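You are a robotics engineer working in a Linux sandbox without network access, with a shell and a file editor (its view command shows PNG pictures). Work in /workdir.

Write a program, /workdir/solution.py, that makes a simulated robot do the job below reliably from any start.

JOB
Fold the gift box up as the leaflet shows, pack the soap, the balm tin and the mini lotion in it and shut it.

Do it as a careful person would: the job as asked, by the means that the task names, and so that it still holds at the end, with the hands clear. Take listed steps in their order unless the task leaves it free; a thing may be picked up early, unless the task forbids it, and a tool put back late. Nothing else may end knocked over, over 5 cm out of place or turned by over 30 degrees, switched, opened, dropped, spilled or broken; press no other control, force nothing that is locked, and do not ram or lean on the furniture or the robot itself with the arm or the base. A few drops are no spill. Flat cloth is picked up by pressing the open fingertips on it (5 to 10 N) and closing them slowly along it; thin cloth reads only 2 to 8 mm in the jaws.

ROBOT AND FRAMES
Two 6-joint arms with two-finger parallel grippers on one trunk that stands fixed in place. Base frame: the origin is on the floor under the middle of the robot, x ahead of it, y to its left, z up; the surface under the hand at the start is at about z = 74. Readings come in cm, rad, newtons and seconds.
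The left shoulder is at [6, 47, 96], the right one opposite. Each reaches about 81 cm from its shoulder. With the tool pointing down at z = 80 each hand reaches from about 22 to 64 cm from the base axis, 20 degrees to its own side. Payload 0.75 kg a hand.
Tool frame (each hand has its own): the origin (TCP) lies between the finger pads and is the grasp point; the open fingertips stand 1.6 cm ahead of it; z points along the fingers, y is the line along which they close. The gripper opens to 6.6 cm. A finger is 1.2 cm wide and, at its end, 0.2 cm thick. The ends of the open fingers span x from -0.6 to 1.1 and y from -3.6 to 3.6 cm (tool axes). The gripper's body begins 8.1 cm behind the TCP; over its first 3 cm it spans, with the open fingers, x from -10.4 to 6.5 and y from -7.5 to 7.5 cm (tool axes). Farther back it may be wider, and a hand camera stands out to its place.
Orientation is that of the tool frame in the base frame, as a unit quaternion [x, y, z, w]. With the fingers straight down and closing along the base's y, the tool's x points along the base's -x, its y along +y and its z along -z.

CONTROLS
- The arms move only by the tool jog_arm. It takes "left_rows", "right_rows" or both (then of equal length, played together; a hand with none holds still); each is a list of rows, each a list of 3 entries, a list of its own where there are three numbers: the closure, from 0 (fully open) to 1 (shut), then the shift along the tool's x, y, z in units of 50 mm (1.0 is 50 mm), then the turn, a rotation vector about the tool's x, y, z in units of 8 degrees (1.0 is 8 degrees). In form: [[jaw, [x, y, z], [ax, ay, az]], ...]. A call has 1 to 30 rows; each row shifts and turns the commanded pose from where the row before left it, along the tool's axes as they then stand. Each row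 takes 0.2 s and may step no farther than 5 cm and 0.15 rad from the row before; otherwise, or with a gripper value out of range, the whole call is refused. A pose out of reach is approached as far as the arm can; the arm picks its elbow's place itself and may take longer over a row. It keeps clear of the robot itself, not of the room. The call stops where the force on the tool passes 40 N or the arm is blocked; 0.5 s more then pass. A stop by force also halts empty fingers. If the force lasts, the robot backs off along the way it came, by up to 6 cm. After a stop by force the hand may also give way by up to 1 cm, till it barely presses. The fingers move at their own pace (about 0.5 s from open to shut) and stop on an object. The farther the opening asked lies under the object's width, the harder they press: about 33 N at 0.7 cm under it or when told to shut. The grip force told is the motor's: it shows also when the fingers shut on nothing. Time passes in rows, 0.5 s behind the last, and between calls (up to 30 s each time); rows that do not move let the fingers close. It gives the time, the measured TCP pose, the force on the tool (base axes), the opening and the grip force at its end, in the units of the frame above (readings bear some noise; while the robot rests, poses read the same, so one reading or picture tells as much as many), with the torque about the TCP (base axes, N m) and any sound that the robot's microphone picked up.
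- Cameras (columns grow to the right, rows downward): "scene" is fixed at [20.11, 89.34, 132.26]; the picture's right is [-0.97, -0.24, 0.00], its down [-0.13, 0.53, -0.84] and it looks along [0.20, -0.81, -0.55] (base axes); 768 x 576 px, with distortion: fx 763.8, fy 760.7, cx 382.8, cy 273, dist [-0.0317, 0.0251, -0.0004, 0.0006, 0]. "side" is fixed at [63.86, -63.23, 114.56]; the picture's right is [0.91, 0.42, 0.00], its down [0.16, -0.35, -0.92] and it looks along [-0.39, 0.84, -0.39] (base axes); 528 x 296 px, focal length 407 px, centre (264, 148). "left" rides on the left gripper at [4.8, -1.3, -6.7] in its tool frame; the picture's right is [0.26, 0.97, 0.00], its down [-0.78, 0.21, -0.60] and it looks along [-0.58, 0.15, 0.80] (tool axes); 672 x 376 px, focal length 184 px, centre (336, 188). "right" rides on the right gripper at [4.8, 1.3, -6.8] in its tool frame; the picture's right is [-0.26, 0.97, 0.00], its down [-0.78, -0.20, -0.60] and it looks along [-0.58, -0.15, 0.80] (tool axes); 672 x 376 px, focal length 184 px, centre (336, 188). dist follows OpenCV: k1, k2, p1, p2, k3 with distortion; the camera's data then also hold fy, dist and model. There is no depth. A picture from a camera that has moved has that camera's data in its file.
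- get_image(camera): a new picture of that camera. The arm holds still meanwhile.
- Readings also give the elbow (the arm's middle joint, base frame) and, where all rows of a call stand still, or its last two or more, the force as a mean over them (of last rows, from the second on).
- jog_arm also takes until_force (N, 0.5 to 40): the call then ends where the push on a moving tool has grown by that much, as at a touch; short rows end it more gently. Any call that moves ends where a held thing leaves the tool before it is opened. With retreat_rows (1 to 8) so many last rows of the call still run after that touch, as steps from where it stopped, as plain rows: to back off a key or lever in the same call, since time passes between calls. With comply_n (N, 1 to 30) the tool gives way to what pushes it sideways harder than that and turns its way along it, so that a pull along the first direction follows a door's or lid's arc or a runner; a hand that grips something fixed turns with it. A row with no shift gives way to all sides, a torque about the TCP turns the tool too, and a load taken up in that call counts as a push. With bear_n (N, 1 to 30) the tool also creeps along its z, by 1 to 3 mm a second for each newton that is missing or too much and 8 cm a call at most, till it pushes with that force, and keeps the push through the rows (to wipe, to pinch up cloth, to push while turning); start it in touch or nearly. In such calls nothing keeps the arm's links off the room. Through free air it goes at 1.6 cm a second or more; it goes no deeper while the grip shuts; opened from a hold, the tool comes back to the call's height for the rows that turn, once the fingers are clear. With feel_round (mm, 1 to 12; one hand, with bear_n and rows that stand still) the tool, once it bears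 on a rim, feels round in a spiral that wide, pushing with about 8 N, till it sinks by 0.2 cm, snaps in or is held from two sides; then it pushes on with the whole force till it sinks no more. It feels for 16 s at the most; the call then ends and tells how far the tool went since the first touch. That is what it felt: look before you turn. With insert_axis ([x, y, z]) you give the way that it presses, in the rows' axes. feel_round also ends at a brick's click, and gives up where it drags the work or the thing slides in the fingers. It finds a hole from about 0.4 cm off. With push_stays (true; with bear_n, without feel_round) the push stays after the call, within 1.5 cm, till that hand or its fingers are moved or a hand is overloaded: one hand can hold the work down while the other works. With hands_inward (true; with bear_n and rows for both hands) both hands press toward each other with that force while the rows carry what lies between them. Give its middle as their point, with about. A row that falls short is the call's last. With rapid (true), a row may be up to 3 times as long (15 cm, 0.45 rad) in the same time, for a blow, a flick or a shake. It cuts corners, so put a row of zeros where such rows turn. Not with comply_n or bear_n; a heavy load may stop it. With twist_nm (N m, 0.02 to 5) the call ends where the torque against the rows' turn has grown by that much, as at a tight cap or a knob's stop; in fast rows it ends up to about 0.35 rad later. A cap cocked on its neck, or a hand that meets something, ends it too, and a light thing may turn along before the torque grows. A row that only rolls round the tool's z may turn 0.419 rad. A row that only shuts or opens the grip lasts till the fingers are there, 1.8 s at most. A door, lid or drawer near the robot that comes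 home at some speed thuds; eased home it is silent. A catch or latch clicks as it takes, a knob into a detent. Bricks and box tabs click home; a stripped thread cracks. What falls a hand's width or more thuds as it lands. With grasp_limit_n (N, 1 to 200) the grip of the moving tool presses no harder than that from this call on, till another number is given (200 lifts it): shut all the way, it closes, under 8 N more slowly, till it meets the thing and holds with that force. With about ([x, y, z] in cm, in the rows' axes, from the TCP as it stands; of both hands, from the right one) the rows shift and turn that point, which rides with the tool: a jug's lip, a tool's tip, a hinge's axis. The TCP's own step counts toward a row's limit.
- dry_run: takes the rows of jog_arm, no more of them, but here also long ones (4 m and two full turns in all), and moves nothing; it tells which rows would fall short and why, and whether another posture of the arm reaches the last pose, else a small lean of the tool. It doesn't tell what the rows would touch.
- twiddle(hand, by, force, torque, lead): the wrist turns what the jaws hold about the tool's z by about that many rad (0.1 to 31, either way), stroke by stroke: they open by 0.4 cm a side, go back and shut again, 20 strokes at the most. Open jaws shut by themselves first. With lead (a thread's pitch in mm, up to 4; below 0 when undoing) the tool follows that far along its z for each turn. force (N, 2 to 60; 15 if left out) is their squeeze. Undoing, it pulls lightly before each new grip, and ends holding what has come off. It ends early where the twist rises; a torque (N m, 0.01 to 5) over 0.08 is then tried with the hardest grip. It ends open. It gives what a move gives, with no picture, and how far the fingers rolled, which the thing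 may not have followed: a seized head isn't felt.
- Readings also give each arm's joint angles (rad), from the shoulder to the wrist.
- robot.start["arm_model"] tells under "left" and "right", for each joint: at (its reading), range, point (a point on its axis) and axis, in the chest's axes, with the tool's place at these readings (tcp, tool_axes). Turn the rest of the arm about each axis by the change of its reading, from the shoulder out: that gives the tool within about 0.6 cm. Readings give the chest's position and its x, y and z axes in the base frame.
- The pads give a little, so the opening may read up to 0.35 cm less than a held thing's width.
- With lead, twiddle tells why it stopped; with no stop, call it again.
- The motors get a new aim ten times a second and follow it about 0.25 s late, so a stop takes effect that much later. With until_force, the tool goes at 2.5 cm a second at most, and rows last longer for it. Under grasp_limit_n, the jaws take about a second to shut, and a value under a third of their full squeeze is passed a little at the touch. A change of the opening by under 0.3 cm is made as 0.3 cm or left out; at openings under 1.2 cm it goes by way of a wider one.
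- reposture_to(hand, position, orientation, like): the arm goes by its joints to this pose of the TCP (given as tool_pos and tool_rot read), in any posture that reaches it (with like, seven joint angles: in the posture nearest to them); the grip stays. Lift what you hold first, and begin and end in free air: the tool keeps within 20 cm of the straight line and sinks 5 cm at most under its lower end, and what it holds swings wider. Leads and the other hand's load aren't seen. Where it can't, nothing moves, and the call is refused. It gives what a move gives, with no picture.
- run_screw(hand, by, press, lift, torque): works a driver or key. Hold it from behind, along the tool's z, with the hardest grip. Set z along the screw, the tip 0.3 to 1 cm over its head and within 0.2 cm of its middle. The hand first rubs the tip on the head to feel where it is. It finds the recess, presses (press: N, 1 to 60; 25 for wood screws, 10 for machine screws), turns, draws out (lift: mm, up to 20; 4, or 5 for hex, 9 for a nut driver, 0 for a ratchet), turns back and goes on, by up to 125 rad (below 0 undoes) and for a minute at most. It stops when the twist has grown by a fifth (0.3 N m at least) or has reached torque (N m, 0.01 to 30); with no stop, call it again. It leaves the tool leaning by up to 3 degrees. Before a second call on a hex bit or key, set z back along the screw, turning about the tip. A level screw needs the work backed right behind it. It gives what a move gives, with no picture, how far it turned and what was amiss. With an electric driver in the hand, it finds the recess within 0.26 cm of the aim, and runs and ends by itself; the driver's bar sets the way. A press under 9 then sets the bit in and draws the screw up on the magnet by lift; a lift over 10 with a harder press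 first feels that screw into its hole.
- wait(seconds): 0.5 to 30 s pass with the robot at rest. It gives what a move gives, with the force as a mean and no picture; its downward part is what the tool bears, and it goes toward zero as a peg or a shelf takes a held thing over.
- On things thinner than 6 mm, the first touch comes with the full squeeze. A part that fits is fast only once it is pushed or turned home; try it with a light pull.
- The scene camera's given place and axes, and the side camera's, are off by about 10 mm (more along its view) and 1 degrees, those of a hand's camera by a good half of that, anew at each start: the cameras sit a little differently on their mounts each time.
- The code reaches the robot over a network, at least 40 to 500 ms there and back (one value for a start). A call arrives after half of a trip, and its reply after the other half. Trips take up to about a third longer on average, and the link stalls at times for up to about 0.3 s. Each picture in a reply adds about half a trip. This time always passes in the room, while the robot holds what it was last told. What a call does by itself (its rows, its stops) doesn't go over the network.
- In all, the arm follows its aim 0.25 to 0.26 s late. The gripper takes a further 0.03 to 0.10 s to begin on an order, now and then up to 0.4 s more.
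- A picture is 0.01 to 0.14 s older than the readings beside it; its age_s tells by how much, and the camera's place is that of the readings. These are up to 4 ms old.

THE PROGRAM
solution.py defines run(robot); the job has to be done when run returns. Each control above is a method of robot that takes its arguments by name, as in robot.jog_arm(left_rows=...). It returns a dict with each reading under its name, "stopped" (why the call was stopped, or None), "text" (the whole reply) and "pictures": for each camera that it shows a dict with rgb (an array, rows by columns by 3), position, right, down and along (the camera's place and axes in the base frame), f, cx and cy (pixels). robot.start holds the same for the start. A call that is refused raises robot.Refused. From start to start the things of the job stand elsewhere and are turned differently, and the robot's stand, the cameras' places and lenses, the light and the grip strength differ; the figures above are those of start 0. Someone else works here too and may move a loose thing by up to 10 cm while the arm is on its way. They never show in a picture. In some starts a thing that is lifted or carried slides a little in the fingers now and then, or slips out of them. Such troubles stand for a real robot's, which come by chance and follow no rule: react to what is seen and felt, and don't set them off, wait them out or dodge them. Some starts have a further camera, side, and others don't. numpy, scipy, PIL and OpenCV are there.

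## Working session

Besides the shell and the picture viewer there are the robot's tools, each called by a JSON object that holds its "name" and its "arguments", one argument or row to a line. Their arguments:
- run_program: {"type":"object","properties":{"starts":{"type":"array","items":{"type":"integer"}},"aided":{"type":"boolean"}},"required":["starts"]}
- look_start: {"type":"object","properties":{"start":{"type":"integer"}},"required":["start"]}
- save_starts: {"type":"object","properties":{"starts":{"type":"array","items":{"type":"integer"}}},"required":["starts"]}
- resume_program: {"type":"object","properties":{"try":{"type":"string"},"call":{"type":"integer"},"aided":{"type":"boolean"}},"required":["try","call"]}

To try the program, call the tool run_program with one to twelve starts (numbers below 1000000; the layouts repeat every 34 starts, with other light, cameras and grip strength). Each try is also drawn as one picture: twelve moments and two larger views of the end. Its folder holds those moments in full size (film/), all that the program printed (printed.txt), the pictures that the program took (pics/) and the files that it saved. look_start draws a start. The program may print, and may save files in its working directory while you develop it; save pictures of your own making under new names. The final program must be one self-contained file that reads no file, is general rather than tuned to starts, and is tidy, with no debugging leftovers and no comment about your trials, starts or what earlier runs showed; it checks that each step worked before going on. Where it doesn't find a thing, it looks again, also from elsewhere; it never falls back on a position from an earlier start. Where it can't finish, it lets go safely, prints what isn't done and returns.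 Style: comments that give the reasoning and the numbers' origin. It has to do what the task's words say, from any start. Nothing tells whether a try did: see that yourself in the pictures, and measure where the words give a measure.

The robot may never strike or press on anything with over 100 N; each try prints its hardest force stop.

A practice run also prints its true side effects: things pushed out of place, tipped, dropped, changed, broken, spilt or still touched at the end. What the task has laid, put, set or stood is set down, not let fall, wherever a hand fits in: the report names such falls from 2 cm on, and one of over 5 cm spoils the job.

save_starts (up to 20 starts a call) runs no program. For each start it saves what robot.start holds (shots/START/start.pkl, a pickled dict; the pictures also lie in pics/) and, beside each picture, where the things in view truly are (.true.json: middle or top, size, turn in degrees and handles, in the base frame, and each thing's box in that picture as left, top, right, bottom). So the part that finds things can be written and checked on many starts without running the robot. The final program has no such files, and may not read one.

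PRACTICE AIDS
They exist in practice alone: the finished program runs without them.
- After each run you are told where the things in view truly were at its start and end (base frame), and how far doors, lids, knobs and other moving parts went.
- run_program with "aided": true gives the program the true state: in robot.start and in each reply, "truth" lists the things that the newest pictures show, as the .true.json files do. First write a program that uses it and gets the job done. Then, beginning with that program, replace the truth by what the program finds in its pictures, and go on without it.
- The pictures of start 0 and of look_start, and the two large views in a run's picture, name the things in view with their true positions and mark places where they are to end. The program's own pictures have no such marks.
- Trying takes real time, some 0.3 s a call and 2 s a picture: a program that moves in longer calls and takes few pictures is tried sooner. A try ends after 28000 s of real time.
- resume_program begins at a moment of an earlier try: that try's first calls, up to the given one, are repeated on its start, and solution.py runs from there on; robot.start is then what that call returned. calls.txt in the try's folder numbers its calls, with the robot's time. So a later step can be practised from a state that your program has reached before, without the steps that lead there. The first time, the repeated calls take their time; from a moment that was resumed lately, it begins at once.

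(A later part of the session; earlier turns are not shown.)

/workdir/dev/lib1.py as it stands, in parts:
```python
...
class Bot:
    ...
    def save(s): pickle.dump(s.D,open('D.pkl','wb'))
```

```bash
cd /workdir; echo 1; W=170 dev/ls runs/052_start1 'pack lotion' '#430'; echo 29; W=150 dev/ls runs/052_start29 'pack lotion' | head -50
```

```text
1
-- #317 t=669 pack lotion
#319 locate<pack_good r -7.2,-24.1,18.2 e -0.5,-0.6,0.2 F -5,-2,-1 | 0.1,0.0,-0.1 bw=42 f=59  
#320 FIND lotion right span 36 z 74.8 34.2,-12.6,74.8 yaw 67 | 34.1,-12.6,75.9 yaw -23.0 T0
#326 FIND lotion right span 1.2 z 74.8 34.1,-12.6,74.8 yaw 67 | 34.1,-12.6,75.9 yaw -23.0 T0
#329 carry<pack_good r -11.7,-27.2,1.4 e -0.2,-0.1,-0.1 F -1,-2,4 w3.62 | 0.1,0.0,-0.1 bw=42? f=59  
#330 lift_to<carry r -6.5,-14.8,4.8 e 0.1,-0.5,-0.2 F -5,-4,1 w3.62 | 0.1,0.0,-0.1 bw=42? f=59  
#333 set_down<carry r -6.7,-14.3,0.6 e -0.1,0.0,-0.1 F 2,1,6 w3.62 | 0.1,0.0,-0.1 bw=42? f=59  
#334 set_down<carry r -6.9,-14.2,9.9 e -0.2,0.1,-0.1 F 0,-0,-1 w4.51 | 0.1,0.0,-0.1 bw=42? f=59  
#335 FIND lotion right span 6 z 74.0 36.0,1.0,74.0 yaw 74 | 36.1,1.1,75.1 yaw -16.0 T0
#339 FIND lotion left span 1.2 z 74.0 none | 44.3,-0.1,75.1 yaw -23.0 T0
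#339 FIND lotion left span 12 z 74.8 none | 44.3,-0.1,75.1 yaw -23.0 T0
#339 FIND lotion left span 12 z 74.0 none | 44.3,-0.1,75.1 yaw -23.0 T0
#340 let_go<pack_good l -6.7,-14.1,6.3 e -0.1,0.2,-0.1 F 0,1,-1 | 0.1,0.0,-0.1 bw=42 f=59?  
#341 let_go<pack_good l -6.7,-14.1,19.9 e -0.1,0.2,-0.1 F -2,7,-2 | 0.1,0.0,-0.1 bw=42 f=59?  
#342 let_go<pack_good r -15.7,-35.6,24.0 e -0.0,-0.1,0.0 F 0,0,0 w6.02 | 0.1,0.0,-0.1 bw=42 f=59?  
#343 let_go<pack_good r -15.7,-35.6,24.0 e -0.1,-0.1,-0.0 F 0,1,-0 w6.02 | 0.1,0.0,-0.1 bw=42 f=59?  
#347 LOOK SLSLSL at 39.2,16.6,13.1 bw=42 f=58  | 0.1,-0.1,-0.1 bw=42 f=59 iw=100? wt=79
#349 locate<pack_good r -6.9,-23.9,17.8 e -0.1,-0.3,-0.2 F -4,-3,-1 | 0.1,-0.1,-0.1 bw=42 f=59  
#350 FIND lotion right span 36 z 74.8 none | 44.3,-0.1,75.1 yaw -23.0 T0
#350 FIND lotion right span 36 z 74.0 none | 44.3,-0.1,75.1 yaw -23.0 T0
#351 FIND lotion scene span 36 z 74.8 none | 44.3,-0.1,75.1 yaw -23.0 T0
#351 FIND lotion scene span 36 z 74.0 none | 44.3,-0.1,75.1 yaw -23.0 T0
#353 locate<pack_good l -2.7,0.5,21.6 e 0.6,0.3,-0.3 F -3,4,-2 | 0.1,-0.1,-0.1 bw=42 f=59  
#354 FIND lotion left span 36 z 74.8 none | 44.3,-0.1,75.1 yaw -23.0 T0
#354 FIND lotion left span 36 z 74.0 none | 44.3,-0.1,75.1 yaw -23.0 T0
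#355 FIND lotion scene span 36 z 74.8 none | 44.3,-0.1,75.1 yaw -23.0 T0
#355 FIND lotion scene span 36 z 74.0 none | 44.3,-0.1,75.1 yaw -23.0 T0
#357 locate<pack_good r 0.0,-37.6,17.6 e -0.2,-0.0,-0.4 F -5,-2,-1 | 0.1,-0.1,-0.1 bw=42 f=59  
#358 FIND lotion right span 36 z 74.8 none | 44.3,-0.1,75.1 yaw -23.0 T0
#358 FIND lotion right span 36 z 74.0 none | 44.3,-0.1,75.1 yaw -23.0 T0
#359 FIND lotion scene span 36 z 74.8 none | 44.3,-0.1,75.1 yaw -23.0 T0
#359 FIND lotion scene span 36 z 74.0 none | 44.3,-0.1,75.1 yaw -23.0 T0
#361 locate<pack_good r -17.3,-43.6,18.3 e 0.3,0.0,0.3 F 3,1,0 | 0.1,-0.1,-0.1 bw=42 f=59  
#362 FIND lotion right span 36 z 74.8 43.5,-1.3,74.8 yaw 68 | 44.3,-0.1,75.1 yaw -23.0 T0
#368 FIND lotion right span 1.2 z 74.0 44.3,-0.2,74.0 yaw 67 | 44.3,-0.1,75.1 yaw -23.0 T0
#371 carry<pack_good r 0.7,-17.7,0.1 e -0.4,-0.2,-0.6 F -4,-1,1 w3.62 | 0.1,-0.1,-0.1 bw=42? f=59  
#372 lift_to<carry r -6.6,-14.5,4.5 e 0.1,-0.1,-0.5 F 6,4,-1 w3.62 | 0.1,-0.1,-0.1 bw=42? f=59  
#375 set_down<carry r -6.9,-14.7,0.3 e -0.3,-0.3,-0.4 F -0,-2,2 w3.62 | 0.1,-0.1,-0.1 bw=42? f=59  
#376 set_down<carry r -6.5,-14.5,9.8 e 0.2,-0.1,-0.2 F -1,-1,-1 w4.54 | 0.1,-0.1,-0.1 bw=42? f=59  
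#377 FIND lotion right span 6 z 74.0 36.1,1.2,74.0 yaw 74 | 36.2,1.3,75.1 yaw -16.0 T0
#381 FIND lotion left span 1.2 z 74.0 36.1,1.2,74.0 yaw 74 | 36.2,1.3,75.1 yaw -16.0 T0
#384 carry<pack_good l -6.7,-14.0,0.2 e -0.2,0.3,-0.5 F -0,2,4 w3.62 | 0.1,-0.1,-0.1 bw=42 f=59?  
#385 lift_to<carry l 1.0,3.8,6.4 e -0.0,0.1,-0.5 F 3,-3,-2 w3.62 | 0.1,-0.1,-0.1 bw=42 f=59?  
#387 FIND lotion left span 3 z 79.7 41.6,21.1,79.7 yaw 13 | 39.6,20.6,81.3 yaw 104.0 T1
#390 set_down<carry l -1.7,4.0,0.6 e -0.3,0.3,-0.3 F -0,1,1 w3.62 | 0.1,0.1,-0.1 bw=42 f=59?  
#391 set_down<carry l -1.5,3.6,9.8 e -0.1,-0.1,-0.2 F 0,1,-3 w4.51 | 0.1,0.1,-0.1 bw=41 f=59?  
#392 FIND lotion left span 6 z 74.3 37.0,20.0,74.3 yaw 194 | 36.9,20.0,75.4 yaw 103.0 T0
#393 pack<run l -0.2,1.7,13.8 e -0.2,-0.3,-0.2 F -0,1,-2 | 0.1,0.1,-0.1 bw=41 f=59?  
#394 FIND soap left span 8 z 74.3 36.0,14.0,74.3 yaw 12 | 36.0,14.0,75.4 yaw 12.0 T0
#394 FIND tin left span 8 z 74.3 43.5,16.3,74.3 yaw -8 | 43.6,16.2,75.3 yaw -29.0 T0
#394 FIND lotion left span 8 z 74.3 37.0,20.0,74.3 yaw 194 | 36.9,20.0,75.4 yaw 103.0 T0
== #394 t=824 shut
#398 LOOK SLSLSL at 39.2,16.5,13.1 bw=42 f=58  | 0.1,-0.1,-0.1 bw=41 f=59 iw=100? wt=79
-- #398 t=828 try: the lid is not shut
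#401 lower_lid<act2 l 0.3,20.7,9.5 e 0.3,0.3,0.1 F 1,1,1 | 0.1,-0.1,-0.1 bw=41 f=59  
#404 lower_lid<act2 r 0.1,-6.6,5.0 e 0.1,-0.0,0.0 F -10,-10,23 w0.00 | 0.2,0.0,-0.1 bw=41? f=59  
#405 lower_lid<act2 l -0.1,2.7,8.1 e -0.1,-0.2,-0.1 F -2,2,4 r 0.1,-6.4,4.9 e 0.1,0.1,-0.0 F -2,-5,21 w0.00 | 0.2,0.1,-0.1 bw=90 f=58 l=51  
#406 lower_lid<act2 r 0.3,-9.6,7.1 e 0.3,0.4,0.1 F 5,4,-2 w0.00 | 0.2,0.1,-0.1 bw=90 f=58 l=52  
#407 lower_lid<act2 l -0.1,2.2,7.0 e -0.1,-0.2,-0.3 F -2,2,5 r 0.0,-10.5,10.9 e 0.0,0.5,-0.1 F 3,2,-2 w0.00 | 0.2,0.1,-0.1 bw=90 f=58 l=64  
#408 lower_lid<act2 r 0.0,-7.8,10.1 e 0.0,-0.3,0.2 F -5,-4,0 w0.00 | 0.2,0.1,-0.1 bw=90 f=58 l=64  
#409 lower_lid<act2 l 0.0,2.1,7.1 e 0.0,-0.3,-0.2 F -1,4,3 r 0.0,-4.9,7.9 e 0.0,0.1,0.2 F -6,-8,2 w0.00 | 0.3,0.1,-0.1 bw=86 f=100 l=69  
#410 lower_lid<act2 l 0.0,2.0,6.3 e 0.0,-0.0,-0.0 F -3,6,7 r -0.1,-4.8,7.2 e -0.1,0.6,0.6 F 1,-4,2 w0.00 | 0.2,0.2,-0.1 bw=86 f=102 l=78  
#411 lower_lid<act2 l 0.0,2.0,6.3 e 0.0,-0.1,-0.0 F -2,1,5 r -0.2,-3.2,8.9 e -0.2,0.3,-0.1 F -6,-4,1 w0.00 | 0.2,0.2,-0.1 bw=86 f=92 l=79  
#412 lower_lid<act2 r 0.0,-3.5,8.1 e 0.0,0.3,0.3 F 1,1,2 w0.00 | 0.2,0.2,-0.1 bw=86 f=92 l=79  
#413 press_lid<act2 l -0.0,3.0,8.1 e -0.0,-0.0,0.2 F 2,-1,-2 r -0.0,-3.9,5.3 e -0.0,0.5,0.3 F -0,1,2 w0.00 | 0.2,0.2,-0.1 bw=87 f=88 l=91  
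#414 press_lid<act2 r -0.1,-4.2,4.7 e -0.1,0.2,-0.4 F -1,-1,3 w0.00 | 0.2,0.2,-0.1 bw=88 f=86 l=94  
#416 press_lid<act2 l -0.2,5.9,13.7 e -0.2,0.1,-0.3 F -0,-1,-3 r -0.1,-3.7,11.7 e 0.0,0.2,-0.3 F -1,0,-3 w0.00 | 0.2,0.2,-0.1 bw=88 f=85 l=94  
#420 LOOK SLSLSL at 39.5,16.7,13.4 bw=87 l=87 OFF l-7 | -0.1,0.1,-0.4 bw=88 f=85 l=94 wt=80
-- #420 t=880 try: the lid is not shut
#423 press_lid<act2 r 0.3,-4.0,5.5 e 0.3,0.3,0.4 F 0,1,1 w0.00 | -0.1,0.1,-0.4 bw=88 f=85 l=94  
#424 press_lid<act2 r 0.1,-4.2,4.8 e 0.1,0.1,-0.2 F 1,1,1 w0.00 | -0.1,0.1,-0.4 bw=88 f=85 l=94  
#426 press_lid<act2 r 0.3,-3.7,12.1 e 0.4,0.2,0.1 F -1,-1,-1 w0.00 | -0.1,0.1,-0.4 bw=88 f=85 l=95  
#430 LOOK SLSLSL at 39.5,16.7,13.6 bw=82 l=90 OFF bw-6 l-5 | -0.1,0.1,-0.6 bw=88 f=85 l=95 wt=80
29
-- #327 t=735 pack lotion
#329 locate<pack_good r -8.0,-24.3,18.1 e -0.1,-0.3,0.1 F -4,-3,-1 | -0.2,-0.2,-0.8 bw=41 f=59  
#330 FIND lotion right span 36 z 74.8 61.3,-5.3,74.8 yaw 284 | 61.7,-5.5,75.9 yaw -164.0 T0
#336 FIND lotion right span 1.2 z 74.8 none | 61.7,-5.5,75.9 yaw -164.0 T0
#336 FIND lotion right span 12 z 74.8 61.6,-5.1,74.8 yaw 286 | 61.7,-5.5,75.9 yaw -164.0 T0
#337 let_go<pack_good l -1.7,23.9,23.7 e -0.0,-0.1,-0.1 F -3,1,-1 | -0.2,-0.2,-0.8 bw=41 f=59  
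#338 let_go<pack_good l -1.7,23.9,23.8 e 0.0,-0.1,-0.1 F -3,0,-2 | -0.2,-0.2,-0.8 bw=41 f=59  
#339 let_go<pack_good r 15.1,-27.5,6.4 e -0.1,-0.0,-0.3 F 3,1,-1 | -0.2,-0.2,-0.8 bw=41 f=59  
#340 let_go<pack_good r 13.2,-29.9,11.9 e 0.1,0.1,-0.1 F 3,1,-2 | -0.2,-0.2,-0.8 bw=41 f=59  
#343 LOOK SLSLSL at 39.4,17.2,14.4 bw=42 f=59  | -0.1,-0.1,-0.4 bw=41 f=59 iw=100? wt=79
#345 locate<pack_good r -7.4,-24.2,18.8 e 0.3,-0.2,0.8 F 5,3,1 | -0.1,-0.1,-0.4 bw=41 f=59  
#346 FIND lotion right span 36 z 74.8 61.2,-5.4,74.8 yaw 286 | 61.7,-5.5,75.9 yaw -164.0 T0
#352 FIND lotion right span 1.2 z 74.8 none | 61.7,-5.5,75.9 yaw -164.0 T0
#352 FIND lotion right span 12 z 74.8 61.6,-5.0,74.8 yaw 286 | 61.7,-5.5,75.9 yaw -164.0 T0
#353 let_go<pack_good l -1.6,24.0,23.7 e 0.1,-0.1,-0.4 F -0,-0,-0 | -0.1,-0.1,-0.4 bw=41 f=59  
#354 let_go<pack_good l -1.6,24.0,23.7 e 0.1,-0.1,-0.4 F -1,0,0 | -0.1,-0.1,-0.4 bw=41 f=59  
#355 let_go<pack_good r 15.3,-27.3,6.8 e -0.2,-0.0,-0.2 F -3,-1,-0 | -0.1,-0.1,-0.4 bw=41 f=59  
#356 let_go<pack_good r 13.5,-29.9,11.5 e -0.0,0.0,-0.5 F 3,1,-2 | -0.1,-0.1,-0.4 bw=41 f=59  
#359 LOOK SLSLSL at 39.4,17.2,14.5 bw=43 f=59  | -0.1,-0.1,-0.5 bw=41 f=59 iw=100? wt=79
#361 locate<pack_good r -7.3,-24.2,18.8 e 0.3,-0.2,0.8 F 6,4,-0 | -0.1,-0.1,-0.5 bw=41 f=59  
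#362 FIND lotion right span 36 z 74.8 61.3,-5.3,74.8 yaw 286 | 61.7,-5.5,75.9 yaw -164.0 T0
#368 FIND lotion right span 1.2 z 74.8 none | 61.7,-5.5,75.9 yaw -164.0 T0
#368 FIND lotion right span 12 z 74.8 61.7,-5.0,74.8 yaw 286 | 61.7,-5.5,75.9 yaw -164.0 T0
#369 let_go<pack_good l -1.5,24.1,23.9 e 0.1,-0.1,-0.3 F -1,2,-0 | -0.1,-0.1,-0.5 bw=41 f=59  
#370 let_go<pack_good l -1.4,24.1,23.9 e 0.2,-0.1,-0.3 F -1,2,-0 | -0.1,-0.1,-0.5 bw=41 f=59  
#371 let_go<pack_good r 15.4,-27.2,6.7 e -0.1,0.0,-0.1 F -6,-2,-0 | -0.1,-0.1,-0.5 bw=41 f=59  
#372 let_go<pack_good r 13.6,-29.8,11.9 e 0.0,0.1,-0.1 F 3,2,-2 | -0.1,-0.1,-0.5 bw=41 f=59  
#375 LOOK SLSLSL at 39.4,17.2,14.4 bw=43 f=59  | -0.1,-0.1,-0.4 bw=41 f=59 iw=100? wt=79
#377 locate<pack_good r -7.3,-24.3,18.7 e 0.4,-0.3,0.7 F 5,3,-1 | -0.1,-0.1,-0.4 bw=41 f=59  
#378 FIND lotion right span 36 z 74.8 61.3,-5.3,74.8 yaw 286 | 61.7,-5.5,75.9 yaw -164.0 T0
#384 FIND lotion right span 1.2 z 74.8 none | 61.7,-5.5,75.9 yaw -164.0 T0
#384 FIND lotion right span 12 z 74.8 61.6,-5.0,74.8 yaw 286 | 61.7,-5.5,75.9 yaw -164.0 T0
#385 let_go<pack_good l -1.5,24.0,23.9 e 0.1,-0.0,-0.1 F 0,1,0 | -0.1,-0.1,-0.4 bw=41 f=59  
#386 let_go<pack_good l -1.5,24.0,23.9 e 0.1,-0.0,-0.1 F -0,-1,1 | -0.1,-0.1,-0.4 bw=41 f=59  
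#387 let_go<pack_good r 15.5,-27.3,6.6 e 0.1,-0.1,-0.1 F 5,2,-1 | -0.1,-0.1,-0.4 bw=41 f=59  
#388 let_go<pack_good r 13.8,-30.1,12.2 e 0.3,-0.2,0.2 F 4,2,-2 | -0.1,-0.1,-0.4 bw=41 f=59  
#391 LOOK SLSLSL at 39.4,17.2,14.5 bw=42 f=59  | -0.1,-0.1,-0.5 bw=41 f=59 iw=100? wt=79?
#393 locate<pack_good r -7.5,-23.9,18.8 e 0.2,0.1,0.8 F 5,3,0 | -0.1,-0.1,-0.5 bw=41 f=59  
#394 FIND lotion right span 36 z 74.8 61.2,-5.3,74.8 yaw 284 | 61.7,-5.5,75.9 yaw -164.0 T0
#400 FIND lotion right span 1.2 z 74.8 none | 61.7,-5.5,75.9 yaw -164.0 T0
#400 FIND lotion right span 12 z 74.8 61.6,-5.0,74.8 yaw 286 | 61.7,-5.5,75.9 yaw -164.0 T0
#401 let_go<pack_good l -1.6,24.0,23.7 e 0.0,-0.1,-0.3 F -3,0,-1 | -0.1,-0.1,-0.5 bw=41 f=59  
#402 let_go<pack_good l -1.6,24.0,23.7 e 0.0,-0.2,-0.3 F -1,0,-0 | -0.1,-0.1,-0.5 bw=41 f=59  
#403 let_go<pack_good r 15.1,-27.2,6.2 e 0.1,0.1,0.1 F 5,2,-1 | -0.1,-0.1,-0.5 bw=41 f=59  
#404 let_go<pack_good r 13.3,-30.0,12.0 e 0.2,-0.2,0.0 F 2,0,-2 | -0.1,-0.1,-0.5 bw=41 f=59  
#407 LOOK SLSLSL at 39.4,17.2,14.4 bw=42 f=59  | -0.1,-0.1,-0.4 bw=41 f=59 iw=100? wt=79?
#409 locate<pack_good r -7.3,-24.2,18.8 e 0.3,-0.2,0.8 F 2,1,-1 | -0.1,-0.1,-0.4 bw=41 f=59  
#410 FIND lotion right span 36 z 74.8 61.2,-5.3,74.8 yaw 284 | 61.7,-5.5,75.9 yaw -164.0 T0
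#416 FIND lotion right span 1.2 z 74.8 none | 61.7,-5.5,75.9 yaw -164.0 T0
#416 FIND lotion right span 12 z 74.8 61.7,-5.0,74.8 yaw 286 | 61.7,-5.5,75.9 yaw -164.0 T0
```

```bash
cd /workdir
ls runs/052_start1/pics | sed -n '95,140p' | tr '\n' ' '; cat dev/relook.py | head -40
```

```text
175_left.json 175_left.png 194_scene.json 194_scene.png 195_left.json 195_left.png 212_scene.json 212_scene.png 213_left.json 213_left.png 219_scene.json 219_scene.png 220_left.json 220_left.png 230_scene.json 230_scene.png 231_left.json 231_left.png 234_scene.json 234_scene.png 235_left.json 235_left.png 245_scene.json 245_scene.png 246_left.json 246_left.png 258_scene.json 258_scene.png 259_left.json 259_left.png 262_scene.json 262_scene.png 263_left.json 263_left.png 272_scene.json 272_scene.png 273_left.json 273_left.png 276_scene.json 276_scene.png 277_left.json 277_left.png 280_scene.json 280_scene.png 281_left.json 281_left.png """relook.py runs/X N [-i]: redo the look saved as lookN.pkl with the present src; -i draws /tmp/o.png"""
import sys,glob,pickle,json,os,numpy as np,cv2
from PIL import Image
os.chdir('/workdir')
M={}; exec(compile(''.join(open(f).read() for f in sorted(glob.glob('src/*.py'))),'src','exec'),M); globals().update({k:v for k,v in M.items() if k[0]!='_'})
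def load(run,N):
    S=pickle.load(open(f'{run}/look{N}.pkl','rb'))
    job=Job.__new__(Job); W=job.world=World.__new__(World); W.x,W.P,W.mount,W.calibrating=S['x'].copy(),S['P'].copy(),S['mount'],S['cal']
    job.origin,job.B=S['origin'],S['B']; job.left,job.right=job.arms=[Arm.__new__(Arm),Arm.__new__(Arm)]
    for a,d in zip(job.arms,S['arms']): a.__dict__.update(d,world=W)
    job.__dict__.update(S['attrs']); job.pinching=S['pinch'] and getattr(job,S['pinch'])
    looks=sorted(int(f.split('look')[-1][:-4]) for f in glob.glob(f'{run}/look*.pkl'))
    pics=sorted(glob.glob(f'{run}/pics/*_scene.png')); pairs=[]
    for p in pics:
        k=int(os.path.basename(p)[:3]); l=f'{run}/pics/{k+1:03d}_left.png'
        if os.path.exists(l): pairs.append((p,l))
    return job,S,pairs,looks
def pic(p):
    d=json.load(open(p[:-3]+'json')); d['rgb']=np.array(Image.open(p).convert('RGB')); return d
def overlay(W,cam,scale=2,pad=40):
    cam=W.corrected(cam,W.x)[0]; poses=W.poses(W.x); im=cv2.resize(cam['rgb'],None,fx=scale,fy=scale,interpolation=cv2.INTER_CUBIC)
    i,pts,uv,n,line=expected_edges(cam,poses,3)
    for (u,v),l in zip(uv,line): cv2.circle(im,(int(u*scale+scale/2),int(v*scale+scale/2)),1,(0,255,255) if l else (255,255,0),-1)
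    lo=np.maximum(uv.min(0)*scale-pad,0).astype(int); hi=(uv.max(0)*scale+pad).astype(int)
    return im[lo[1]:hi[1],lo[0]:hi[0]]
def side_by_side(ims,path='/tmp/o.png'):
    h=max(i.shape[0] for i in ims); Image.fromarray(np.hstack([np.pad(i,((0,h-i.shape[0]),(0,4),(0,0))) for i in ims])).save(path)
```

```bash
cd /workdir; ls runs/052_start1/pics | grep png | tail -50 | tr '\n' ' '; echo; sed -n '315,365p' runs/052_start1/calls.txt | grep -n image | cut -c1-100
```

```text
288_right.png 291_right.png 300_right.png 304_left.png 310_scene.png 311_left.png 316_left.png 319_right.png 321_scene.png 322_right.png 325_right.png 334_right.png 338_left.png 343_scene.png 344_left.png 349_left.png 352_right.png 354_scene.png 355_right.png 358_right.png 367_right.png 371_left.png 379_scene.png 380_left.png 383_right.png 384_scene.png 387_left.png 388_scene.png 391_right.png 392_scene.png 395_right.png 397_scene.png 398_right.png 401_right.png 410_right.png 414_left.png 419_scene.png 420_left.png 425_left.png 427_left.png 430_scene.png 431_left.png 453_scene.png 454_left.png 463_scene.png 464_left.png 473_scene.png 474_left.png 482_scene.png 483_left.png 
3:317 669.1 s get_image
6:320 673.6 s get_image
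8:322 677.9 s get_image
9:323 678.1 s get_image
12:326 681.9 s get_image
21:335 693.0 s get_image
25:339 703.8 s get_image
32:346 721.7 s get_image
33:347 721.9 s get_image
36:350 727.2 s get_image
37:351 733.2 s get_image
40:354 742.9 s get_image
41:355 748.5 s get_image
44:358 758.3 s get_image
45:359 764.2 s get_image
48:362 772.7 s get_image
50:364 778.2 s get_image
51:365 778.4 s get_image
```

```bash
cd /workdir; python3 - <<'E'
from PIL import Image
d='runs/052_start1/pics/'
ims=[Image.open(d+n+'.png').convert('RGB') for n in ('371_left','383_right','387_left','420_left')]
o=Image.new('RGB',(1344,752))
for k,i in enumerate(ims): o.paste(i,((k%2)*672,(k//2)*376))
o.save('/tmp/o.png')
E
```

```text
(no output)
```

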